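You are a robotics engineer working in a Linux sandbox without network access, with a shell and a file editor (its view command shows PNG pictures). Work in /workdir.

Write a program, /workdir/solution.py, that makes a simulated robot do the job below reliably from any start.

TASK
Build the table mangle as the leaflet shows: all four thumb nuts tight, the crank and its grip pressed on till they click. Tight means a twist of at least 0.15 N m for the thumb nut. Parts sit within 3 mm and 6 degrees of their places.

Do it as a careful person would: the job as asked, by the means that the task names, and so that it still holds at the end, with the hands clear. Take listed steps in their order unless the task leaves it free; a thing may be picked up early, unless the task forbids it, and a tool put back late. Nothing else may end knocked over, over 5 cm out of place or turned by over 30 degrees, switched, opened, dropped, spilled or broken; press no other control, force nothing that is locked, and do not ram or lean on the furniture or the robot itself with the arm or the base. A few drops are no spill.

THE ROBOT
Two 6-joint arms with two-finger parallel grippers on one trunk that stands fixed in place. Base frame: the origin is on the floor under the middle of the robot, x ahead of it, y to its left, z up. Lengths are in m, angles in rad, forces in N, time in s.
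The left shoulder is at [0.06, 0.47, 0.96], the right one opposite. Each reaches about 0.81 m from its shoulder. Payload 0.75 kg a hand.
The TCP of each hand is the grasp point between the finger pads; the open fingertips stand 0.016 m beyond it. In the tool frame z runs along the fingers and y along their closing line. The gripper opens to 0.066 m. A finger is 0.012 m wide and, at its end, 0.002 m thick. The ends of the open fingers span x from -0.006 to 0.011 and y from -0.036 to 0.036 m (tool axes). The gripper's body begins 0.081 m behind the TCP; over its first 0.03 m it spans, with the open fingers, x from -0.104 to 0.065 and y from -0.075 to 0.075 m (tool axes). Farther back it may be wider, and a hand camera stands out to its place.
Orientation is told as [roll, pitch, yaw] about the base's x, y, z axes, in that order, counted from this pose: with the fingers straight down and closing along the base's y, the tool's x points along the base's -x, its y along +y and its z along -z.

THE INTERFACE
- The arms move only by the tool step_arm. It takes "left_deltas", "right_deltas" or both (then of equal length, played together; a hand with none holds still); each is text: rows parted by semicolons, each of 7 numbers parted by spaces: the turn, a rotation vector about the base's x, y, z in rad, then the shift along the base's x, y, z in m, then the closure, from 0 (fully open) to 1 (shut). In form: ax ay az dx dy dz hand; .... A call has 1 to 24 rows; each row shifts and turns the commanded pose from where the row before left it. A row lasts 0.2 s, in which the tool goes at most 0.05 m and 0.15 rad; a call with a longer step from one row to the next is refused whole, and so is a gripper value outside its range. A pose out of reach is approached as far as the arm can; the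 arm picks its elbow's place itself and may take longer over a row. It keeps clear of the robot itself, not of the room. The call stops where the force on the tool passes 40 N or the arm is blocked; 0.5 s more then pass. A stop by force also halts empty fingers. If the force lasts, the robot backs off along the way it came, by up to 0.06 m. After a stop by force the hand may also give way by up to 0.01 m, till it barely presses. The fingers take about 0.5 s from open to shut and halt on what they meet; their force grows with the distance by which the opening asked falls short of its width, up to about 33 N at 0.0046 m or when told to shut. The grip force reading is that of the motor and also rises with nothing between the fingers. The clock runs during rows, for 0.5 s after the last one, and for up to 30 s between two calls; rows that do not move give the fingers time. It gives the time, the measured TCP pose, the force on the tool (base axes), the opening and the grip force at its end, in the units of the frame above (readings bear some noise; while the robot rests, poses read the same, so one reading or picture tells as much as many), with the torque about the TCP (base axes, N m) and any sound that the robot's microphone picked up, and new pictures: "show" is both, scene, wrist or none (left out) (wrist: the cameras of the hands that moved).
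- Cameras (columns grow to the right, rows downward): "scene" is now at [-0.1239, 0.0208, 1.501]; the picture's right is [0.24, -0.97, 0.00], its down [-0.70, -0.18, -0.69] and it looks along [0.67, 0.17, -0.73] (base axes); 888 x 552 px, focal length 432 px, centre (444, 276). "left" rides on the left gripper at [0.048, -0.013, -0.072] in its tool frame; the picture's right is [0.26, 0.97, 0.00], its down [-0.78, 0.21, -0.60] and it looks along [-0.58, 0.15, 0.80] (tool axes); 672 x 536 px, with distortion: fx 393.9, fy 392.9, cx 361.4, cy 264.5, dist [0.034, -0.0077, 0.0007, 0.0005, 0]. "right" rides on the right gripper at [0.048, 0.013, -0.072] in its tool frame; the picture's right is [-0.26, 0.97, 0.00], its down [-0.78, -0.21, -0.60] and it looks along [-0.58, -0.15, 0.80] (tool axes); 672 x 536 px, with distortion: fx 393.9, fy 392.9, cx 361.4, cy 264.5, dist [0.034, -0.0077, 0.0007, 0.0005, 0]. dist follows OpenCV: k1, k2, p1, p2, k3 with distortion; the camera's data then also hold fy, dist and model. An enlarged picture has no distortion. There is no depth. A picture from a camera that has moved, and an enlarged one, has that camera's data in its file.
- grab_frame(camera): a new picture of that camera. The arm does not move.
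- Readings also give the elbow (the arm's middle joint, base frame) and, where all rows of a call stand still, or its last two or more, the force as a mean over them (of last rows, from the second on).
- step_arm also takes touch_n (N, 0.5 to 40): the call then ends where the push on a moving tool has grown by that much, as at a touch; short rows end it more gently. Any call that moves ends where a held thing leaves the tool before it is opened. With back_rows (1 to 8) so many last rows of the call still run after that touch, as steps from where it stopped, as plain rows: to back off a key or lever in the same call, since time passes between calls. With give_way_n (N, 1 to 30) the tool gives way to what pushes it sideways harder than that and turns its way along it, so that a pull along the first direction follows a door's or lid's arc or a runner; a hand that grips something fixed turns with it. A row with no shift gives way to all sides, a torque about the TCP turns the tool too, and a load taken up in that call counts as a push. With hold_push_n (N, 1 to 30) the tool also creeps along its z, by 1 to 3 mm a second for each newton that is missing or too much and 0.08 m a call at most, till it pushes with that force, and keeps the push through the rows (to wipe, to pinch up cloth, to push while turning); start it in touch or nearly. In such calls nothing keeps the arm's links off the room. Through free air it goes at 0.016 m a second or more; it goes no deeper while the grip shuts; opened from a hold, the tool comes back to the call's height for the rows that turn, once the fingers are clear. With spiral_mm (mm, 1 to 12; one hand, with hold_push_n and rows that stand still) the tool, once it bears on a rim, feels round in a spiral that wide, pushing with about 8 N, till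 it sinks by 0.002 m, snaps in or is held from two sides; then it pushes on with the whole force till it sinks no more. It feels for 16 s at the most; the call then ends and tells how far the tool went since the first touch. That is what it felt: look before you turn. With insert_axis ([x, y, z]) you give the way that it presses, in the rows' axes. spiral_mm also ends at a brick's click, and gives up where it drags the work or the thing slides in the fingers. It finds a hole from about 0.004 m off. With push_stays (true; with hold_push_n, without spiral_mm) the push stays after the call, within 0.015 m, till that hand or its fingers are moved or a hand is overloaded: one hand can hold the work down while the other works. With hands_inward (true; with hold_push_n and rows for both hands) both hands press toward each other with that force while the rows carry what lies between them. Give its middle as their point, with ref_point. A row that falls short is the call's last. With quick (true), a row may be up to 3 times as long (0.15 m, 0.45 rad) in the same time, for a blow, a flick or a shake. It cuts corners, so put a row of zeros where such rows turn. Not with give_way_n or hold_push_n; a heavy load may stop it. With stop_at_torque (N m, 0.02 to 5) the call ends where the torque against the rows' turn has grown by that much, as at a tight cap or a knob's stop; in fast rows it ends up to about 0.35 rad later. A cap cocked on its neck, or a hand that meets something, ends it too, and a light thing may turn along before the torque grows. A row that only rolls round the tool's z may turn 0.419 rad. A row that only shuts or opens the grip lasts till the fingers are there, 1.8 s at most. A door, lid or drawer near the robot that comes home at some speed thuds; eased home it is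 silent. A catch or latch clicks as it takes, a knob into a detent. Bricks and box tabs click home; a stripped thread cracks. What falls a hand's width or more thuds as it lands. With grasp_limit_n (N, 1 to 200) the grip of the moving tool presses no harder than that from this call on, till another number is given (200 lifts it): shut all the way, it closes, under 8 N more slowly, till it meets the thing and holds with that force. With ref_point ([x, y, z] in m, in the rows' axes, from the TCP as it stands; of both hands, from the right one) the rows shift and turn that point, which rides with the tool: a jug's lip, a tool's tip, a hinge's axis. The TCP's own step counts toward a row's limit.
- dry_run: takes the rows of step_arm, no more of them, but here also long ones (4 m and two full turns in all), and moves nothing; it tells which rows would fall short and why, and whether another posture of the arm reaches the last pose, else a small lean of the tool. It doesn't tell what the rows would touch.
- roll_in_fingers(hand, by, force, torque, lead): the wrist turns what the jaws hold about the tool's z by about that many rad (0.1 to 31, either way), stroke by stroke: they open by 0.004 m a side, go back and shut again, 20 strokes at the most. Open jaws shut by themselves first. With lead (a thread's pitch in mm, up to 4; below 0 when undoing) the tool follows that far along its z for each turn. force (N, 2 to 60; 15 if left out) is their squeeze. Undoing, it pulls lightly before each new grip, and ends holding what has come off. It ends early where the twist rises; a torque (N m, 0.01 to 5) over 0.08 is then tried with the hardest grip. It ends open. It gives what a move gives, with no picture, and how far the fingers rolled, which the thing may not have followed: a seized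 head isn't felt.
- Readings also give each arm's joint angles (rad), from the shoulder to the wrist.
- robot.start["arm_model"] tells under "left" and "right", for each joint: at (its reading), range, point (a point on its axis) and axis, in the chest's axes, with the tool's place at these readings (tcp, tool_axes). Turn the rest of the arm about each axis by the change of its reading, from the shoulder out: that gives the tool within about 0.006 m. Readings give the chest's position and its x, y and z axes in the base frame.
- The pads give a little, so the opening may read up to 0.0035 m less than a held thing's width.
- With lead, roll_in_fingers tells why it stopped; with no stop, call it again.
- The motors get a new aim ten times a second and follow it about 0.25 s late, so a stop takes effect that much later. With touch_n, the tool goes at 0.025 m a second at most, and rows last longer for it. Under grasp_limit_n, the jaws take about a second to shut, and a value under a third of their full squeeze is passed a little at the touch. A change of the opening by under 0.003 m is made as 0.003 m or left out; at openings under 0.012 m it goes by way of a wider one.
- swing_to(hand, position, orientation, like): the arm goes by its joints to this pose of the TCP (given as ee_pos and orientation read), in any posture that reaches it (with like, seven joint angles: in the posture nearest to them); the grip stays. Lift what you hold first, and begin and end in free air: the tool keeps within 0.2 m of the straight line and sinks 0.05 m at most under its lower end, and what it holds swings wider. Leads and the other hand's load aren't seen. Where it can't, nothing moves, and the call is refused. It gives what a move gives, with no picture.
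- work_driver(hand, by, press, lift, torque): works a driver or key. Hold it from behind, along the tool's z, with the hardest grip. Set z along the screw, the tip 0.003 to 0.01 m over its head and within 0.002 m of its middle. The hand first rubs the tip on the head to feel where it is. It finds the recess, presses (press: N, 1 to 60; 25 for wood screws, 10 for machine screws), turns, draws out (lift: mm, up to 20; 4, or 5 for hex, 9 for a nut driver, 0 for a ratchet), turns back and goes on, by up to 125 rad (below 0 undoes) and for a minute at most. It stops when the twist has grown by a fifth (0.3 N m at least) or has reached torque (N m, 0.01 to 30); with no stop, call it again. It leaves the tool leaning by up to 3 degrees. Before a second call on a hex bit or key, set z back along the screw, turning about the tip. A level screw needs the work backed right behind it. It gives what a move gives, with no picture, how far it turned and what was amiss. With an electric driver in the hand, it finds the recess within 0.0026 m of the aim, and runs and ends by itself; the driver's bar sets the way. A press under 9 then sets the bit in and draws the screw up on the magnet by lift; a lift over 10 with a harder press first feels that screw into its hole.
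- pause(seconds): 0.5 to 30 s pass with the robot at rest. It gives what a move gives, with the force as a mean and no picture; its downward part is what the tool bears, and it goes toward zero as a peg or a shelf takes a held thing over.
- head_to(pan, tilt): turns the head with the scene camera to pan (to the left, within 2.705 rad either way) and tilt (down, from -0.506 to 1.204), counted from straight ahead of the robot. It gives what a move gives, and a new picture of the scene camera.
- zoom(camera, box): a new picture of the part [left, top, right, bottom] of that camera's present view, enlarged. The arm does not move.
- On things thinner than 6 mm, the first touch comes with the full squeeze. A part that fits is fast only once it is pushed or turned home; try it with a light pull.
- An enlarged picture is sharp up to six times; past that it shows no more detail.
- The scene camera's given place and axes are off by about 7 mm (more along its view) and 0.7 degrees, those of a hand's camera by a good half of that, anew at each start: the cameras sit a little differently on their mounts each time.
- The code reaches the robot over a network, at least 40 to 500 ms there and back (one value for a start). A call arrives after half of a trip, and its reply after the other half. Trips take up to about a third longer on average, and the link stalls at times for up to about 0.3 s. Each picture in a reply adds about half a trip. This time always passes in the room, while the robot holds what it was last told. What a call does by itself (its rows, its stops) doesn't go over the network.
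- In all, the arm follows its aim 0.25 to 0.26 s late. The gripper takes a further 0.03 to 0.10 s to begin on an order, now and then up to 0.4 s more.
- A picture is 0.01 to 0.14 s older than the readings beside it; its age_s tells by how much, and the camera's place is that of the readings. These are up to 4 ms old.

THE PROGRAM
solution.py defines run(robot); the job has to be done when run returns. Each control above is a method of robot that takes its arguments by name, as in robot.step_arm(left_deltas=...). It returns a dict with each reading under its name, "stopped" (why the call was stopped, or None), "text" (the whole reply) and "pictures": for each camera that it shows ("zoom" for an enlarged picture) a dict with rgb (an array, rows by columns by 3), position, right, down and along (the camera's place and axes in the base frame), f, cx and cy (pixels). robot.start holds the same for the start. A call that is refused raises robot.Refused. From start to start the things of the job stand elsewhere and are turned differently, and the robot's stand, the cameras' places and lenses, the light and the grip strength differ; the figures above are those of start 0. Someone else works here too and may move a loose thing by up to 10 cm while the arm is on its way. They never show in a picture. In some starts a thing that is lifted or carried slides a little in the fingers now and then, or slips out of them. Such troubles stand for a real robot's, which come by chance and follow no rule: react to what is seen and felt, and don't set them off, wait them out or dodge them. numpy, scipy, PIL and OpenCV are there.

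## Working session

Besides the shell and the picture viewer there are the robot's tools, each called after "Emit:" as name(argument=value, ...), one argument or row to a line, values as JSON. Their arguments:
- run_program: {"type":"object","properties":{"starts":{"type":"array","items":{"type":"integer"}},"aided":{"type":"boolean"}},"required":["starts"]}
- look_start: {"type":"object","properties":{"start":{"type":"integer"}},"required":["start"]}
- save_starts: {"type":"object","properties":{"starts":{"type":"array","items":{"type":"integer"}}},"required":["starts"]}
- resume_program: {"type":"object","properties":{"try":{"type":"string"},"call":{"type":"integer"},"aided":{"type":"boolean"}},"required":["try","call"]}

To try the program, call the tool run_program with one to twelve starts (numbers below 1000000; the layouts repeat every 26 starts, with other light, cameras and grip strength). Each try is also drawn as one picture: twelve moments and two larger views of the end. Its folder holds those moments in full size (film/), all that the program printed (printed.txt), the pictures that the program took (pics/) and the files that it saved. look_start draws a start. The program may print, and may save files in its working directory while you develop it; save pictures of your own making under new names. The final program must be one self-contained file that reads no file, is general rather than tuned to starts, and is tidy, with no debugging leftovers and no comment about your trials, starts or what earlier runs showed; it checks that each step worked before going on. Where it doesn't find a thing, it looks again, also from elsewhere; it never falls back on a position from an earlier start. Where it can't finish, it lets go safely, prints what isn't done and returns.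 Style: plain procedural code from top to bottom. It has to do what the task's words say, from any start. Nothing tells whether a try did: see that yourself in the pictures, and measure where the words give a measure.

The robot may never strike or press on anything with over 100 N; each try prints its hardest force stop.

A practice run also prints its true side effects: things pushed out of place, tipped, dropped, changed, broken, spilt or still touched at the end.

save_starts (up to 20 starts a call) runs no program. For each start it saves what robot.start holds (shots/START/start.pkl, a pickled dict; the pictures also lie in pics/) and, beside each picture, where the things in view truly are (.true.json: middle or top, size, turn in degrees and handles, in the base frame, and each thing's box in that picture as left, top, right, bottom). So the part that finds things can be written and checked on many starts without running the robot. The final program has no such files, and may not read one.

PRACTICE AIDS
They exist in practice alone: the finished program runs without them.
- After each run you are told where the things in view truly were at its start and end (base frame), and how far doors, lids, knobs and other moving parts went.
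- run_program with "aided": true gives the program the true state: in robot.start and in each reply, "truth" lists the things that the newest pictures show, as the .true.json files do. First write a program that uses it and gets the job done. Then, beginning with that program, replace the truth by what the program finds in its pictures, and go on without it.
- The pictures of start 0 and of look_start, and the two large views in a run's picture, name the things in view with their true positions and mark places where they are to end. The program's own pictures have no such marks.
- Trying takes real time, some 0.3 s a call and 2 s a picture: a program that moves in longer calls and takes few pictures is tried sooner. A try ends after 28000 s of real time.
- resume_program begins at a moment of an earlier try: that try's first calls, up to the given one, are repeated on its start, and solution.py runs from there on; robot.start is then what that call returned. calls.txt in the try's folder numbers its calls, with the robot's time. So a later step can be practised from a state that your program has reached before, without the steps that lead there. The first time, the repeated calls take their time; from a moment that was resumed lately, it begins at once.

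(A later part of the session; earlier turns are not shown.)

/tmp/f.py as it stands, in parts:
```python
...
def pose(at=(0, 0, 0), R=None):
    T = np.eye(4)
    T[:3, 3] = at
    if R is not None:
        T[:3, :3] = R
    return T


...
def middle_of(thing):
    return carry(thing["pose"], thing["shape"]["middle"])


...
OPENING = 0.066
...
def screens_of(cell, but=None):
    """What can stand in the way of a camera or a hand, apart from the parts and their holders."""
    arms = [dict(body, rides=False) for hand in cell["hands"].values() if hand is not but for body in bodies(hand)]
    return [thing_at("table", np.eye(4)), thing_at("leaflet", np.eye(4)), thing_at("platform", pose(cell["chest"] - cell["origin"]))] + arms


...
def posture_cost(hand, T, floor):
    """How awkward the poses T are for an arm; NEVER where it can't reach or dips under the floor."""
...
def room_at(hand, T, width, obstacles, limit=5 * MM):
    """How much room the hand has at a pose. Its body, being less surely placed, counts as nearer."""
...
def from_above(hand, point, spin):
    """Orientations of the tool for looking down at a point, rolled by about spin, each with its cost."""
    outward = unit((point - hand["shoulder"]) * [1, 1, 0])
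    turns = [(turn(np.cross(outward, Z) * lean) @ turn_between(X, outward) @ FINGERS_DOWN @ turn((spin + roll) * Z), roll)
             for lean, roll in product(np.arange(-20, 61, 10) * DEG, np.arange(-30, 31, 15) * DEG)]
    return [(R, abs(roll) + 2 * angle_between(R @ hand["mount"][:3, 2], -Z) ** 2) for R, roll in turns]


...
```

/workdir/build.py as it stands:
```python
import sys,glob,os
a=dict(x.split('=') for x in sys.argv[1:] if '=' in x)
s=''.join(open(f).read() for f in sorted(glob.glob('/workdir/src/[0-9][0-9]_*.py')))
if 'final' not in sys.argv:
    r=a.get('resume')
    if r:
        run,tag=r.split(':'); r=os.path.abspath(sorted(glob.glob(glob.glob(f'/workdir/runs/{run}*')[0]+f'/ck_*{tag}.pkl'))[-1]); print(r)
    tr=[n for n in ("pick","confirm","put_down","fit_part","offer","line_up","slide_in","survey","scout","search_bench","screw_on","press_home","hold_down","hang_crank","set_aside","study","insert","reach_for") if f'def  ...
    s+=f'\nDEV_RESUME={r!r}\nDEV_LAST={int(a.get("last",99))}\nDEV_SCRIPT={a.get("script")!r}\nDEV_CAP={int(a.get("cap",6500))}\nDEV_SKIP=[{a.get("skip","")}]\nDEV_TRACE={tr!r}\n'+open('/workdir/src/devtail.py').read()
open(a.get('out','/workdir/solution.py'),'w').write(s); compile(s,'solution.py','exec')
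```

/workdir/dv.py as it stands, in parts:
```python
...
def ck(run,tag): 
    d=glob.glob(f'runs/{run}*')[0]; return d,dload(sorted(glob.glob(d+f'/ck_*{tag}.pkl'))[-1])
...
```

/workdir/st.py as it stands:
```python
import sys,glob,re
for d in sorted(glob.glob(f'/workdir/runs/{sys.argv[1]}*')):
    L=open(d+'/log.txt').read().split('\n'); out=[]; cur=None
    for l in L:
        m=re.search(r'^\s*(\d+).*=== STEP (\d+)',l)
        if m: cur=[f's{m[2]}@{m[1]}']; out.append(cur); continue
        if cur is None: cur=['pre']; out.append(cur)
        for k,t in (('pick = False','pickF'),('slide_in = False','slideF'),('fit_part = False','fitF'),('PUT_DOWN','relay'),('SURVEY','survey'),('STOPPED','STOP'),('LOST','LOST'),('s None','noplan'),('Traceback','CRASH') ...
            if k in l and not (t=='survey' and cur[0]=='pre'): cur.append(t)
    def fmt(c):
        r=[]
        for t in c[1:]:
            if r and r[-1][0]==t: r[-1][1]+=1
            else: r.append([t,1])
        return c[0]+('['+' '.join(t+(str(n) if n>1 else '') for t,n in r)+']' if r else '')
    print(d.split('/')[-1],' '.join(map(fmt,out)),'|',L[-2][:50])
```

```bash
cd /workdir && ls runs | tail -5; python st.py 030_start152 | head -30; cat src/devtail.py
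```

```text
029_start127
030_start105
030_start130
030_start137
030_start152
030_start152 pre s0@25 s1@89 s2@124 s3@168 s4@207[study pickF study pickF study relay pickF] s5@284 s6@352 s7@424 s8@466 s9@505 s10@587 s11@642 s16@691[relay] s17@789[hang pickF study relay CRASH] |  970 1496  END real 1883 cpu 169


# ================= DEV ONLY =================
import pickle, time, traceback, copy
from PIL import Image, ImageDraw
np.set_printoptions(precision=1, suppress=True, linewidth=220)
DEV = {"calls": 0, "time": 0, "depth": 0, "moves": [], "n": 0, "last": None, "t0": time.time()}
def dlog(*a):
    with open("log.txt", "a") as f: print("%4d %4.0f %s" % (DEV["calls"], DEV["time"], " " * DEV["depth"]), *a, file=f)
class Counted:
    def __init__(s, robot): s.r, s.start, s.Refused = robot, robot.start, robot.Refused
    def __getattr__(s, name):
        def call(**kw):
            if time.time() - DEV["t0"] > DEV_CAP: raise RuntimeError("time cap")
            r = getattr(s.r, name)(**kw); DEV["calls"] += 1; DEV["time"] = r.get("time", DEV["time"]); DEV["last"] = r
            if r.get("stopped"): dlog("STOPPED", name, r["stopped"])
            extra = [l for l in r.get("text", "").split("\n") if l and not l.startswith(("time", "left", "right", "chest", "head pan", "stopped", "stops so far"))]
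            if extra and name not in ("grab_frame", "zoom"): dlog("TEXT", name, " | ".join(extra)[:400])
            return r
        return call
def strip(cell):
    shapes = {id(v): k for k, v in SHAPES.items()}
    class P(pickle.Pickler):
        def persistent_id(s, o): return shapes.get(id(o)) if isinstance(o, dict) else "robot" if isinstance(o, Counted) else None
    return P
def dsave(cell, tag, **more):
    with open("ck_%04d_%s.pkl" % (DEV["calls"], tag), "wb") as f: strip(cell)(f).dump(dict(more, cell=cell, calls=DEV["calls"]))
def dload(path, robot=None):
    class U(pickle.Unpickler):
        def persistent_load(s, k): return robot if k == "robot" else SHAPES[k]
    return U(open(path, "rb")).load()
def mm(v): return np.round(np.asarray(v) * 1000, 1)
def pstr(T): return "%s %s" % (mm(T[:3, 3]), np.round(turn_vector(T[:3, :3]) / DEG, 1))
def wrap(name, before=None, after=None):
    inner = globals()[name]
    def outer(*a, **k):
        c = before(*a, **k) if before else None
        DEV["depth"] += 1; t = time.process_time()
        try: r = inner(*a, **k)
        finally: DEV["depth"] -= 1
        if after: after(r, c, time.process_time() - t, *a, **k)
        return r
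    globals()[name] = outer
def draw(view, things, others, name):
    im = Image.fromarray(view["rgb"]); d = ImageDraw.Draw(im); pts, _, _, own = visible_edges(view, things, others, 5.0)
    for (u, v), o in zip(project(view, pts)[0], own): d.point([(u + .5, v + .5), (u + 1.5, v + .5)], fill=(255, 0, 255) if things[o].get("rides") else (0, 255, 255))
    im.save(name, quality=88)
def _look(r, c, t, cell, hand, focus=()):
    if r is None: return dlog("look", hand["side"], "LOST")
    s = step_of(tool(hand) @ inverse(c[0]), c[0][:3, 3]); held = hand["held"]; txt = ""
    if held:
        g = step_of(hand["grasp"] @ inverse(c[1]), carry(c[1], held["shape"]["middle"])); txt = "| held %.2f/%d %s %s" % (held["score"], held["count"], mm(g[:3]), g[3:] / DEG)
    for f, p in zip(focus, c[2]):
        g = step_of(f["pose"] @ inverse(p), middle_of(f)); txt += " | %s %.2f/%d %s %s" % (f["name"][:9], f["score"], f["count"], mm(g[:3]), g[3:] / DEG)
    dlog("look", hand["side"][0], "%.1fs" % t, mm(s[:3]), s[3:] / DEG, txt)
    os.makedirs("ov", exist_ok=True); draw(r, cell["things"] + bodies(hand, T=tool(hand))[:2], screens_of(cell, hand), "ov/%04d.jpg" % DEV["calls"])
def _prelook(cell, hand, focus):
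    os.makedirs("lk", exist_ok=True)
    with open("lk/%04d.pkl" % (DEV["calls"] + 1), "wb") as f: strip(cell)(f).dump(dict(cell=cell, hand=hand, focus=focus))
wrap("pressing_stance", None, lambda r, c, t, cell, part: dlog("stance", r[0] and (r[0]["side"], np.round(r[1][:, 2] * 10), np.round(r[1][:, 0] * 10))))
wrap("look", lambda cell, hand, focus=(): (_prelook(cell, hand, focus) or tool(hand), hand.get("grasp"), [f["pose"] for f in focus]), _look)
def _follow(r, c, t, cell, hand, path, contact=False, again=2):
    DEV["moves"].append(dict(c, side=hand["side"], path=np.array(path), end=hand["q"].copy(), contact=contact, call=DEV["calls"], read=hand["read"], held=hand["held"] and hand["held"]["name"]))
    A, B = links(hand, path[-1])[2], links(hand, hand["q"])[2]
    if len(path) > 1 or contact: dlog("move", hand["side"][0], len(path), "by", mm(A[:3, 3] - links(hand, c["q"])[2][:3, 3]), "miss", mm(B[:3, 3] - A[:3, 3]), "F", r[hand["side"] + "_contact_force"], "C" * contact)
wrap("follow", lambda cell, hand, *a, **k: dict(q=hand["q"].copy(), aim=hand["aim"].copy(), way=hand["way"].copy(), fr=friction_of(hand, hand["q"])), _follow)
wrap("settle", lambda cell, hand, goal, tol, point=TIP, lever=0.03, loose=Z: (DEV["calls"], misfit(hand, goal, point, lever, loose)[1]), lambda r, c, t, *a, **k: dlog("settle", mm(c[1]), "->", mm(r), "in", DEV["calls"] - c[0]))
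wrap("plan", None, lambda r, c, t, cell, part, goals: dlog("plan", part["name"], pstr(part["pose"]), "%.1fs" % t, r and "%s cost %.1f n%d w%.0f z@pick %s z@stop %s %s" % (
    r["hand"]["side"], r["cost"], r["stretches"], r["width"] * 1000, np.round((part["pose"] @ r["grasp"])[:3, 2] * 10), np.round((r["stop"]["pose"] @ r["grasp"])[:3, 2] * 10), "goal" if "turn" in r["stop"] else mm(r["stop"]["pose"][:3, 3]))))
def _found(r, c, t, cell, *a):
    things = cell["things"]
    for x in things[c:]: dlog("found", x["name"], pstr(x["pose"]), "r%.2f" % x["rating"], "lean" * x["leaning"])
    dlog("find %.1fs missing" % t, missing(things))
wrap("find_parts", lambda cell, *a: len(cell["things"]), _found)
wrap("set_fingers", None, lambda r, c, t, cell, hand, w, **k: dlog("fingers", mm(w), "->", mm(hand["width"]), r[hand["side"] + "_gripper_force"]))
wrap("calibrate_mount", lambda cell, hand: hand["mount"], lambda r, c, t, cell, hand: dlog("mount", "%.2f" % hand["mount score"], pstr(inverse(c) @ hand["mount"])))
for _n in DEV_TRACE:
    wrap(_n, (lambda n: lambda *a, **k: dlog(n.upper()))(_n), (lambda n: lambda r, c, t, *a, **k: dlog(n, "=", r if not isinstance(r, dict) else "dict") if r is not None else None)(_n))
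wrap("seated", None, lambda r, c, t, cell, step, part: dlog("seated", r, pstr(part["pose"]), "seat", pstr(seat_of(cell, step)[0])))
wrap("watch_nut", None, lambda r, c, t, cell, hand, nut: dlog("watch", r and mm(r), "in tool", mm(carry(inverse(tool(hand)) @ nut["pose"], 7.5 * MM * Z))))
wrap("wrench", None, lambda r, c, t, *a: dlog("wrench %.2f" % r))
wrap("orbit", None, lambda r, c, t, cell, hand, *a: dlog("orbit tw %.2f w %.1f" % (-hand["wrench"][3:] @ hand["read"][:3, 2], hand["width"] * 1000), np.round(hand["wrench"][:3])))
wrap("turning_stance", None, lambda r, c, t, cell, nut: dlog("stance", r[0] and (r[0]["side"], round(np.degrees(np.arccos(-r[1][2, 2]))))))
wrap("push", None, lambda r, c, t, cell, hand, f, p: dlog("push %.0f" % norm(f), mm(tool(hand)[:3, 3]), np.round(hand["wrench"][:3]), cell["sounds"]))
wrap("slide_to", None, lambda r, c, t, cell, hand, step, goal, h: dlog("slide_to", mm(h), r, hand["held"] and mm((inverse(seat_of(cell, step)[0]) @ hand["held"]["pose"])[:3, 3])))
wrap("inspect", lambda cell, parts: [p["pose"] for p in parts], lambda r, c, t, cell, parts: [dlog("inspect", p["name"], "%.2f" % p["score"], mm(middle_of(p) - carry(T, p["shape"]["middle"])), "at", mm(middle_of(p))) for p, T in zip(parts, c)])
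def _swing(r, c, t, cell, crank):
    dlog("swing %.1f -> %.1f %.2f %.1fs" % (c, swing_of(crank) / DEG, crank["score"], t), "hub", mm(crank["pose"][:3, 3]), "base", pstr(cell["mounted"]["base", 0]["pose"]))
    draw(DEV["head"], cell["things"], screens_of(cell), "ov/%04d.jpg" % DEV["calls"])
wrap("find_swing", lambda cell, crank: swing_of(crank) / DEG, _swing)
wrap("mangle_view", None, lambda r, c, t, *a: DEV.update(head=r))
wrap("rub", None, lambda r, c, t, cell, hand, step, *a: dlog("rub", mm((inverse(seat_of(cell, step)[0]) @ hand["held"]["pose"])[:3, 3])))
def run(robot):
    robot = Counted(robot); first = 0; cell = None
    try:
        if DEV_RESUME:
            ck = dload(DEV_RESUME, robot); cell, first, DEV["calls"] = ck["cell"], ck["index"], ck["calls"]; cell.setdefault("sounds", ""); cell.setdefault("blanks", []); cell["mounted"].setdefault(("base", 0), cell["things"][2])
        else:
            cell = set_up(robot)
        dlog("origin", mm(cell["origin"]))
        if DEV_SCRIPT: return exec(open("/workdir/" + DEV_SCRIPT).read(), dict(globals(), cell=cell, robot=robot))
        for index in range(first, min(DEV_LAST, len(STEPS))):
            if index in DEV_SKIP: continue
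            dsave(cell, "s%02d" % index, index=index); DEV["index"] = index; dlog("=== STEP", index, STEPS[index][:2], "real %.0f cpu %.0f" % (time.time() - DEV["t0"], time.process_time()))
            if not do_step(cell, STEPS[index]):
                print("Not done from", index, STEPS[index][:2]); break
        else:
            dsave(cell, "s%02d" % (index + 1), index=index + 1)
            if index + 1 == len(STEPS):
                STEPS[:] = [s for k, s in enumerate(STEPS) if k not in DEV_SKIP]; dlog("=== STEP 18 finish"); print("AMISS", finish(cell))
        if not any(hand["held"] for hand in cell["hands"].values()):
            for hand in cell["hands"].values(): park(cell, hand)
    except Exception as e:
        dlog(traceback.format_exc()); print("CRASH", repr(e)[:200])
    finally:
        dlog("END real %.0f cpu %.0f" % (time.time() - DEV["t0"], time.process_time())); pickle.dump(DEV["moves"], open("moves.pkl", "wb"))
        if cell: dsave(cell, "end", index=DEV.get("index", 0))
```

```bash
cd /workdir && awk '/=== STEP 4 /,/=== STEP 5 /' runs/030_start152/log.txt | grep -v " move \| settle " | cut -c1-200 | head -70
```

```text
 207  333  === STEP 4 ('lower bearing', 1) real 358 cpu 46
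 207  333  plan lower bearing [ 80.3 293.8  -2.1] [-25.1   9.3 -28.2] 0.3s left cost 2.6 n1 w27 z@pick [ 2. -6. -8.] z@stop [ 5. -0. -9.] goal
 207  333  STUDY
 207  333   SCOUT
 210  342    look l 0.1s [-0.6 -0.8 -0.2] [ 0.4 -0.   0. ] 
 210  342   scout = dict
 210  342   SCOUT
 210  342   SCOUT
 210  342   found lower bearing [ 74.7 305.3   6. ] [ 14.5  89.1 -14.4] r0.29 
 210  342   find 0.9s missing []
 210  342  plan lower bearing [ 74.7 305.3   6. ] [ 14.5  89.1 -14.4] 0.5s left cost 9.5 n2 w27 z@pick [  2.  -1. -10.] z@stop [  0.   2. -10.] [-195.   263.7   16. ]
 210  342  PICK
 210  342   REACH_FOR
 211  346    fingers 66.0 -> 66.1 0.0
 212  349    CONFIRM
 213  349     look l 0.2s [ 0.9 -0.2 -0.2] [0.2 0.1 0.1]  | lower bea 0.26/169 [-0. -0.  0.] [0. 0. 0.]
 213  349    confirm = False
 213  349   reach_for = False
 213  349  pick = False
 213  349  plan lower bearing [ 82.6 297.   -5.7] [  7.8  28.1 138.9] 0.6s left cost 4.3 n1 w27 z@pick [ 2. -6. -8.] z@stop [ 5. -0. -9.] goal
 213  349  STUDY
 213  349   SCOUT
 215  355    look l 0.2s [-0.5 -0.4  0. ] [ 0.2  0.  -0.1] 
 215  355   scout = dict
 215  355   SCOUT
 215  355   SCOUT
 215  355   found lower bearing [ 73.2 315.3  22.8] [ 33.6 144.2 -38.7] r0.31 lean
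 215  355   find 1.0s missing []
 215  355  plan lower bearing [ 73.2 315.3  22.8] [ 33.6 144.2 -38.7] 0.8s left cost 17.2 n2 w32 z@pick [ 6.  2. -8.] z@stop [ 0.  6. -8.] [-195.   263.7   13.6]
 215  355  PICK
 215  355   REACH_FOR
 216  358    fingers 66.0 -> 66.1 0.3
 217  363    CONFIRM
 218  363     look l 0.3s [-0.5 -1.4 -0.2] [-0.3  0.1 -0.2]  | lower bea 0.20/162 [-0.  0.  0.] [0. 0. 0.]
 218  363     found lower bearing [ 81.5 296.6  -3.6] [-31.    6.9 -43.3] r0.31 lean
 218  363     find 0.7s missing []
 218  363    confirm = False
 218  363   reach_for = False
 218  363  pick = False
 218  363  plan lower bearing [ 81.5 296.6  -3.6] [-31.    6.9 -43.3] 0.5s left cost 7.1 n1 w32 z@pick [ 6.  5. -6.] z@stop [ -0. -10.  -2.] goal
 218  363  STUDY
 218  363   SCOUT
 220  371    look l 0.2s [0.2 0.3 0.2] [0.4 0.  0.1] 
 220  371   scout = dict
 220  371   SCOUT
 220  371   SCOUT
 220  371   found lower bearing [ 84.8 306.3  18.4] [150.5 -54.3 -28.3] r0.30 lean
 220  371   find 0.9s missing []
 220  371  plan lower bearing [ 84.8 306.3  18.4] [150.5 -54.3 -28.3] 0.4s left cost 10.0 n2 w27 z@pick [ 3. -6. -7.] z@stop [-0. -6. -8.] [-195.   286.4   16. ]
 220  371  PICK
 220  371   REACH_FOR
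 221  373    fingers 66.0 -> 66.1 0.1
 222  378    CONFIRM
 223  378     look l 0.3s [ 0.4 -0.1 -0.8] [ 0.3 -0.1  0.2]  | lower bea 0.42/160 [-1.5  0.  -3.9] [1.2 1.  0.2]
 223  378    confirm = True
 224  380    fingers 41.2 -> 41.0 0.1
 226  383    look l 0.1s [-0.4  0.2 -0.8] [ 0.1 -0.   0.1]  | lower bea 0.33/185 [ 0.2 -0.2 -0.2] [-0.4  0.2  0.2]
 232  391    look l 0.1s [ 0.4 -0.1  1.3] [-0.  -0.2  0. ]  | lower bea 0.28/182 [0. 0. 0.] [0. 0. 0.]
 232  391   reach_for = True
 233  393   fingers 0.0 -> 26.6 33.0
 235  396   look l 0.3s [-0.   0.1  0. ] [-0. -0.  0.] | held 0.44/157 [-5.1  0.   7.9] [ 0.5  7.6 -1. ]
 235  396  pick = True
 235  396  plan lower bearing [ 90.1 298.9  51.5] [149.1 -55.  -41.4] 0.4s left cost 9.5 n2 w27 z@pick [ 3. -6. -8.] z@stop [-0. -5. -8.] [-195.   286.4   16. ]
 235  396  PUT_DOWN
 238  403   look l 0.3s [-1.2  0.6 -0.4] [-0.3  0.3  0.1] | held 0.42/160 [ 0.  -0.1  0. ] [ 0.  -0.1  0. ]
 240  406   look l 0.2s [0.3 0.3 0.6] [ 0.2 -0.2  0.1] | held 0.41/160 [-0.1 -0.   0. ] [ 0.1 -0.1  0.1]
 244  412   fingers 41.2 -> 40.7 0.0
 246  416  plan lower bearing [-194.4  286.1   16. ] [ 69.3  69.3 -69.3] 0.2s left cost 3.3 n1 w27 z@pick [ 0.  5. -9.] z@stop [ 9. -0. -5.] goal
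 246  416  PICK
 246  416   REACH_FOR
```

```bash
cd /workdir && cat src/60_plan.py
```

```text
# ---------------------------------------------------------------- planning

HOVER = 45 * MM
NEVER = 1e4
RELAY_COST = 6.0
LEAST_ROOM = 0.6 * MM
GRASPS, CLEAR = {}, {}


def grasps_of(name):
    """All grasps of a kind of part: the tool's poses in the part's frame, their widths and costs."""
    if name not in GRASPS:
        rows = []
        for centre, line, width, depth, cost in KINDS[name]["pinches"]:
            for y in (line, -line):
                x = unit(np.cross(y, Z if abs(y[2]) < 0.9 else Y))
                for spin in spins(Y, 36):
                    R = np.column_stack([x, y, np.cross(x, y)]) @ spin
                    if name not in ("drive roller", "top roller") or R[2, 2] < -0.7:
                        rows.append((pose(np.array(centre) * MM + R @ (depth * MM * Z - TIP), R), width * MM, cost))
        GRASPS[name] = [np.array(column) for column in zip(*rows)]
    return GRASPS[name]


def posture_cost(hand, T, floor):
    """How awkward the poses T are for an arm; NEVER where it can't reach or dips under the floor."""
    q, left = joints_for(hand, T)
    margin = np.minimum(q - JOINT_RANGE[:, 0], JOINT_RANGE[:, 1] - q)
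    corners = np.vstack([SHAPES["palm"]["corners"], SHAPES["wrist"]["corners"]])
    lowest = T[..., 2, 3] + (T[..., 2, :3] @ corners.T).min(-1)
    tight = (ramp(margin, np.array([0, 0, 0, 0.8, 0.45, 0.5]) + 1e-6, 0) ** 2).sum(-1)
    cost = 2 * tight + 4 * ramp(left, 0.045, 0.008) ** 2 + 0.6 * np.arccos(np.clip(-T[..., 2, 2], -1, 1)) ** 2 \
        + 0.04 * (q[..., 3] ** 2 + q[..., 5] ** 2)
    return np.where((left > 0.008) & (margin.min(-1) > 0.04) & (lowest > floor + 3 * MM), cost, NEVER)


def room_at(hand, T, width, obstacles, limit=5 * MM):
    """How much room the hand has at a pose. Its body, being less surely placed, counts as nearer."""
    q = reachable(hand, T)
    if q is None:
        return -1.0
    for k, body in enumerate(bodies(hand, q, width, T)[:5]):
        scale = 1 if k < 2 else 2.5
        limit = gap_to(body, obstacles, limit * scale) / scale
        if limit <= 0:
            break
    return limit


def backed(T, distance):
    return T @ pose(-distance * Z)


def opening_for(hand, T, width, obstacles):
    """How wide to open at a grasp, and the room that leaves on the way in or out."""
    best = (-1.0, width)
    for extra in (14 * MM, 10 * MM, 6.5 * MM):
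        room = 5 * MM
        for distance in (0, 10 * MM, 22 * MM, HOVER):
            room = room_at(hand, backed(T, distance), min(width + extra, OPENING), obstacles, room) if room > best[0] else room
        best = max(best, (room, min(width + extra, OPENING)))
        if room > 3.2 * MM:
            break
    return best[1], best[0]


def stop_cost(hand, stop, grasp, width, obstacles, part):
    """What it costs to take or leave a part at a stop, and to move it along the stop's way. Less room will do for one that is already held."""
    T = stop["pose"] @ grasp
    if room_at(hand, T, width + 6.5 * MM, obstacles, MM) < LEAST_ROOM * (1 if part else 0.1):
        return NEVER
    room = opening_for(hand, T, width, obstacles + part)[1]
    for distance in np.linspace(0, stop["travel"], 2 + int(stop["travel"] / (25 * MM)))[1:]:
        room = room_at(hand, pose(stop["way"] * distance) @ T, width, obstacles, room) if room > 0 else room
    return NEVER if room < LEAST_ROOM * (1 if part else 0.1) else 2.5 * ramp(room, 3.2 * MM, MM) ** 2 + 8 * (room < MM)


def free_spots(cell, part, obstacles):
    """A few places on the board with room for a part, where the arms reach well."""
    radius, spots = part["shape"]["radius"], []
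    points = np.vstack([carry(t["pose"], t["shape"]["wire"]) for t in obstacles if t["name"] in KINDS or t["name"] in ("holders", "base")])
    grid = np.array([(x, y, 0) for x in np.arange(-0.225, 0.07, 0.01) for y in np.arange(-0.365, 0.37, 0.01)])
    room = cKDTree(points[:, :2]).query(grid[:, :2])[0] - radius
    for thing in obstacles:
        if thing["name"] in ("base", "drip pan"):
            local = carry(inverse(thing["pose"]), grid)[:, :2]
            room[np.all((local > thing["shape"]["low"][:2]) & (local < thing["shape"]["high"][:2]), axis=1)] = -1
    reaches = np.array([np.linalg.norm((grid - hand["shoulder"])[:, :2], axis=1) for hand in cell["hands"].values()])
    inside = np.array([edge_distance(point) for point in grid]) > radius + 6 * MM
    for reach, count in ((reaches.max(0), 3), (reaches[0], 1), (reaches[1], 1)):
        cost = np.where(inside & (room > 6 * MM), 10 * np.maximum(reach, 0.5) + 1.5 * ramp(room, 0.035, 0) ** 2, NEVER)
        for _ in range(count):
            for spot_ in spots:
                cost[np.linalg.norm(grid - spot_, axis=1) < 0.035] = NEVER
            if cost.min() < NEVER:
                spots.append(grid[cost.argmin()])
    return spots


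def lift_for(cell, part):
    """How far a part has to be lifted to come free. Only on the base can it be between guides."""
    lift, others = HOVER, without(cell["things"], part)
    while np.all(np.abs(middle_of(part)[:2]) < [0.06, 0.113]) and gap_to(dict(part, pose=pose((lift - 12 * MM) * Z) @ part["pose"]), others, 3 * MM) < 3 * MM:
        lift += 10 * MM
    return lift


def lowered(name, R, place):
    """The pose of a part, turned by R, that touches the board at a place."""
    T = centred(name, R, place)
    return pose(-Z * carry(T, SHAPES[name]["corners"])[:, 2].min()) @ T


def resting_poses(cell, part, obstacles):
    """Where a part can be put down for a while: where it lay, on the board, in its rack, or the pan across the racked rollers."""
    name, rests = part["name"], [part["lay"]] if "lay" in part and gap_to(dict(part, pose=pose(2 * MM * Z) @ part["lay"]), obstacles, MM) > 0 else []
    racked = [t for t in obstacles if t["name"].endswith("roller") and norm(t["pose"][:3, 3] - KINDS[t["name"]]["homes"][0][:3, 3]) < 8 * MM]
    if name == "drip pan" and len(racked) == 2:
        rests += [spot(-156.2, y, 44, turn(yaw * DEG * Z)) for y in (-25, 0) for yaw in (0, 90, 180, 270)]
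    if name.endswith("roller"):
        return rests + KINDS[name]["homes"]
    return rests + [lowered(name, R, place) for place in free_spots(cell, part, obstacles) for R in lying_turns(name, 12)]


def cheapest_chain(cost, own, rests):
    """The cheapest series of (stop, arm, grasp) from the first stop, by way of rests, to a goal."""
    goals = 1 + rests
    levels = [cost[goals:].min(0)]
    leaving = []
    for _ in range(2 if rests else 0):
        leaving.append((cost[1:goals] + own + levels[-1]).reshape(rests, -1))
        levels.append(np.minimum(levels[0], (cost[1:goals] + RELAY_COST + leaving[-1].min(1)[:, None, None]).min(0)))
    total = cost[0] + own + levels[-1]
    (arm, grasp), stop, chain = np.unravel_index(total.argmin(), total.shape), 0, []
    for level in range(len(levels) - 1, -1, -1):
        chain.append((stop, arm, grasp))
        if levels[level][arm, grasp] >= levels[0][arm, grasp]:
            return total.min(), chain + [(goals + cost[goals:, arm, grasp].argmin(), arm, grasp)]
        rest = (cost[1:goals, arm, grasp] + leaving[level - 1].min(1)).argmin()
        chain.append((1 + rest, arm, grasp))
        stop, (arm, grasp) = 1 + rest, np.unravel_index(leaving[level - 1][rest].argmin(), total.shape)


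def rough_costs(hands, stop, grasps, widths):
    """What each grasp costs each arm at a stop, going only by its reach, the board under the fingers and where its camera looks."""
    T, floor = stop["pose"] @ grasps, stop.get("floor", 0.0)
    tips = T[:, 2, 3] + T[:, 2, :3] @ TIP - np.abs(T[:, 2, 1]) * (widths / 2 + 4 * MM) - np.abs(T[:, 2, 0]) * 4.5 * MM
    possible = (T[:, 2, 2] < 0.15) & (tips > floor) & (widths > stop.get("width", 0))
    cost = np.full((len(hands), len(grasps)), NEVER, np.float32)
    for arm, hand in enumerate(hands):
        blind = ramp(T[possible, :3, :3] @ hand["mount"][:3, 2] @ stop["way"], -0.35, 0.35) * (abs(stop["way"][2]) < 0.5)
        cost[arm, possible] = stop["cost"] + 3 * blind + np.maximum(*(posture_cost(hand, pose(stop["way"] * distance) @ T[possible], floor)
                                                                      for distance in (0, stop["travel"])))
    return cost


def fits_round(name, g):
    """Whether the hand, in the part's grasp number g, stays clear of the part itself."""
    if (name, g) not in CLEAR:
        T, width = grasps_of(name)[0][g], grasps_of(name)[1][g] + 2.4 * MM
        hand = [thing_at("left finger", T @ pose(Y * width / 2)), thing_at("right finger", T @ pose(-Y * width / 2)), thing_at("palm", T)]
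        CLEAR[name, g] = gap_to(thing_at(name, np.eye(4)), hand, MM) > 0.3 * MM
    return CLEAR[name, g]


def best_chain(cost, own, rests, extra_cost, limit):
    """The cheapest chain and its cost. Only entries that matter get their extra cost, which is slow to find."""
    checked = np.zeros(cost.shape, bool)
    cost += np.float32(0.15)
    for count in range(3000):
        if count % 50 == 0:
            columns = np.nonzero((cost.min(1) < NEVER / 2).sum(0) > 1)[0]
            table = np.ascontiguousarray(cost[:, :, columns])
        total, chain = cheapest_chain(table, own[columns].astype(np.float32), rests) if len(columns) else (NEVER, [])
        if total > limit:
            break
        unchecked = [(k, arm, column) for k, arm, column in chain if not checked[k, arm, columns[column]]]
        if not unchecked:
            return total, [(k, arm, columns[column]) for k, arm, column in chain]
        for k, arm, column in sorted(unchecked, key=lambda entry: 0 < entry[0] <= rests):
            entry = (k, arm, columns[column])
            extra = extra_cost(*entry)
            cost[entry] += extra - 0.15
            checked[entry], table[:, :, column] = True, cost[:, :, columns[column]]
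            if cost[entry] > NEVER / 2:
                break
    return NEVER, None


def plan(cell, part, goals):
    """How to get a part to one of the goals, putting it down on the way for a new grasp where needed.

    Gives the hand, the grasp and its width for the first stretch, and the goal or the resting pose at
    which that stretch ends. None if there is no way.
    """
    hands, obstacles = list(cell["hands"].values()), without(cell["things"], part) + screens_of(cell)[:3]
    grasps, widths, own = grasps_of(part["name"])
    holder = next((k for k, hand in enumerate(hands) if hand["held"] is part), None)
    if holder is not None:
        grasps, widths, own = np.r_[grasps, [inverse(hands[holder]["grasp"])]], np.r_[widths, hands[holder]["pinch"]], np.r_[own, NEVER]
    known, route = {}, None

    def extra_cost(k, arm, g):
        if k == 0 and holder is not None:
            return 0.0
        if own[g] < NEVER and not fits_round(part["name"], g):
            cost[:, :, g] = NEVER
            return 0.0
        key = (k == 0, arm, round(widths[g], 4), np.round(stops[k]["pose"] @ grasps[g], 4).tobytes())
        if key not in known:
            known[key] = stop_cost(hands[arm], stops[k], grasps[g], widths[g], obstacles, [dict(part, pose=stops[k]["pose"])] * int(own[g] < NEVER))
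        return known[key]

    for with_rests in (False, True):
        rests = resting_poses(cell, part, obstacles) if with_rests else []
        stops = [{"pose": T, "way": Z, "travel": HOVER, "cost": 0.0} for T in [part["pose"]] + rests] + goals
        stops[0]["travel"] = lift_for(cell, part)
        stops[0]["floor"] = -10 * MM if edge_distance(middle_of(part)) < part["shape"]["radius"] + 15 * MM else 0.0
        cost = np.array([rough_costs(hands, stop, grasps, widths) for stop in stops])
        if holder is not None:
            cost[0] = NEVER
            cost[0, holder, -1] = -NEVER
        for grasp, arm in part.get("failed", []):
            cost[0, arm] += 1.0 * (np.abs(grasps - grasp).max((1, 2)) < 0.3) * (holder is None)
        total, chain = best_chain(cost, own, len(rests), extra_cost, route["cost"] if route else NEVER / 2)
        if chain:
            k, arm, g = chain[1]
            route = {"hand": hands[arm], "grasp": grasps[g], "width": widths[g], "stop": stops[k], "cost": total, "stretches": len(chain) // 2}
        if total < RELAY_COST + 2:
            break
    return route


def arm_room(cell, hand, q, obstacles, limit):
    parts = bodies(hand, q)
    held = [dict(hand["held"], pose=parts[2]["pose"] @ hand["grasp"])] if hand["held"] else []
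    for body in held + parts[:5]:
        limit = gap_to(body, obstacles, limit)
    return limit


def joint_line(hand, a, b):
    """Points on the straight line between two postures, one for each row."""
    poses = [links(hand, a + (b - a) * share)[2] for share in np.linspace(0, 1, 9)]
    count = 1 + int(8 * max(max(norm(Q[:3, 3] - P[:3, 3]) / 0.03, norm(turn_vector(Q[:3, :3] @ P[:3, :3].T)) / 0.115) for P, Q in zip(poses, poses[1:])))
    return [a + (b - a) * k / count for k in range(1, count + 1)]


def travel(cell, hand, goal):
    """Takes the arm through free air to a posture, raising it from the shoulder as far as is needed."""
    obstacles = without(cell["things"], hand["held"]) + screens_of(cell, hand)
    ends = [(links(hand, q)[2][:3, 3], arm_room(cell, hand, q, obstacles, 0.025)) for q in (hand["q"], goal)]
    tucks = [np.array([0, -a, b, 0, 0, 0]) for a, b in ((0, 0), (0.08, 0), (0.18, 0), (0.32, 0.05), (0.5, 0.2), (0.75, 0.4))]
    best = (-np.inf, None)
    for up, down in sorted(((a, b) for a in tucks for b in tucks), key=lambda pair: -1.3 * pair[0][1] - pair[1][1] + abs(pair[0][1] - pair[1][1])):
        corners, path, spare = [hand["q"], hand["q"] + up, goal + down, goal], [], 0.0
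        for a, b in zip(corners, corners[1:]):
            path += joint_line(hand, a, b) + [b] * (b is not goal) if norm(b - a) > 1e-9 else []
        for q in path[:-1]:
            point = links(hand, q)[2][:3, 3]
            needed = min([0.022] + [room - 3 * MM + 0.15 * norm(point - end) for end, room in ends])
            spare = min(spare, arm_room(cell, hand, q, obstacles, 0.025) - needed)
            if spare <= best[0]:
                break
        if spare > best[0]:
            best = (spare, path)
        if spare >= 0:
            break
    return not follow(cell, hand, best[1] or [goal])["stopped"]
```

```bash
cd /workdir && cat dv.py; cat > w32.py <<'E'
from dv import *
c = ck("030_start152","s04"); cell=c["cell"]
part=[t for t in cell["things"] if t["name"]=="lower bearing" and not t.get("mounted")][0]
point=V.middle_of(part); print(point)
import numpy as np
for side,hand in cell["hands"].items():
  hand.setdefault("mount score",1)
  for spin in (1.3,0,-1.3):
    distance=0.16+1.5*part["shape"]["radius"]
    obstacles, camera = cell["things"] + V.screens_of(cell)[:3], hand["mount"]
    options = [(V.pose(point - R @ (camera[:3, 3] + distance * camera[:3, 2]), R), cost) for R, cost in V.from_above(hand,point,spin)]
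    rows=[(cost+V.posture_cost(hand,T,0),V.room_at(hand,T,V.OPENING,obstacles,0.03)) for T,cost in options]
    rows.sort()
    print(side,spin,[(round(float(a),1),round(b*1000)) for a,b in rows[:12]])
E
python w32.py
```

```text
from dev import *
import time
os.system('python build.py out=/tmp/s.py'); V={}; exec(open('/tmp/s.py').read(),V); globals().update({k:v for k,v in V.items() if k[0]!='_'})
def ck(run,tag): 
    d=glob.glob(f'runs/{run}*')[0]; return d,dload(sorted(glob.glob(d+f'/ck_*{tag}.pkl'))[-1])
def pics(d): return sorted(glob.glob(d+'/pics/*.png'),key=lambda f:int(os.path.basename(f).split('_')[0]))Traceback (most recent call last):
  File "/workdir/w32.py", line 2, in <module>
    c = ck("030_start152","s04"); cell=c["cell"]
                                       ~^^^^^^^^
TypeError: tuple indices must be integers or slices, not str
```

```bash
cd /workdir && cat > w32.py <<'E'
from dv import *
d,c = ck("030_start152","s04"); cell=c["cell"]
part=[t for t in cell["things"] if t["name"]=="lower bearing" and not t.get("mounted")][0]
point=middle_of(part); print(point)
for side,hand in cell["hands"].items():
  hand.setdefault("mount score",1)
  for spin in (1.3,0,-1.3):
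    distance=0.16+1.5*part["shape"]["radius"]
    obstacles, camera = cell["things"] + screens_of(cell)[:3], hand["mount"]
    options = [(pose(point - R @ (camera[:3, 3] + distance * camera[:3, 2]), R), cost) for R, cost in from_above(hand,point,spin)]
    rows=[(cost+posture_cost(hand,T,0),room_at(hand,T,OPENING,obstacles,0.03)) for T,cost in options]
    rows.sort()
    print(side,spin,[(round(float(a),1),round(b*1000)) for a,b in rows[:12]])
E
python w32.py
```

```text
[0.1 0.3 0. ]
left 1.3 [(0.9, 23), (1.1, 22), (1.2, 28), (1.4, 21), (1.4, 28), (1.5, 27), (1.6, 29), (1.7, 30), (1.7, 30), (1.8, 30), (1.9, 28), (2.1, 25)]
left 0 [(0.8, 20), (1.0, 18), (1.1, 18), (1.1, 16), (1.1, 17), (1.3, 21), (1.4, 8), (1.4, 19), (1.6, 21), (1.6, 26), (1.6, 12), (1.8, 14)]
left -1.3 [(1.0, 2), (1.2, -4), (1.2, 11), (1.3, 6), (1.3, 7), (1.4, 5), (1.4, 3), (1.5, 9), (1.6, -1), (1.7, 15), (1.7, 14), (1.7, 10)]
right 1.3 [(10000.8, -1000), (10000.9, -1000), (10000.9, -1000), (10001.0, -1000), (10001.0, -1000), (10001.0, -1000), (10001.0, -1000), (10001.1, -1000), (10001.1, -1000), (10001.1, -1000), (10001.1, -1000), (10001.1, -1000)]
right 0 [(10000.2, -1000), (10000.4, -1000), (10000.5, -1000), (10000.5, -1000), (10000.7, -1000), (10000.7, -1000), (10000.8, -1000), (10000.8, -1000), (10000.9, -1000), (10001.0, -1000), (10001.1, -1000), (10001.1, -1000)]
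right -1.3 [(10000.6, -1000), (10000.7, -1000), (10000.7, -1000), (10000.8, -1000), (10000.8, -1000), (10000.8, -1000), (10001.0, -1000), (10001.0, -1000), (10001.1, -1000), (10001.1, -1000), (10001.1, -1000), (10001.1, -1000)]
```

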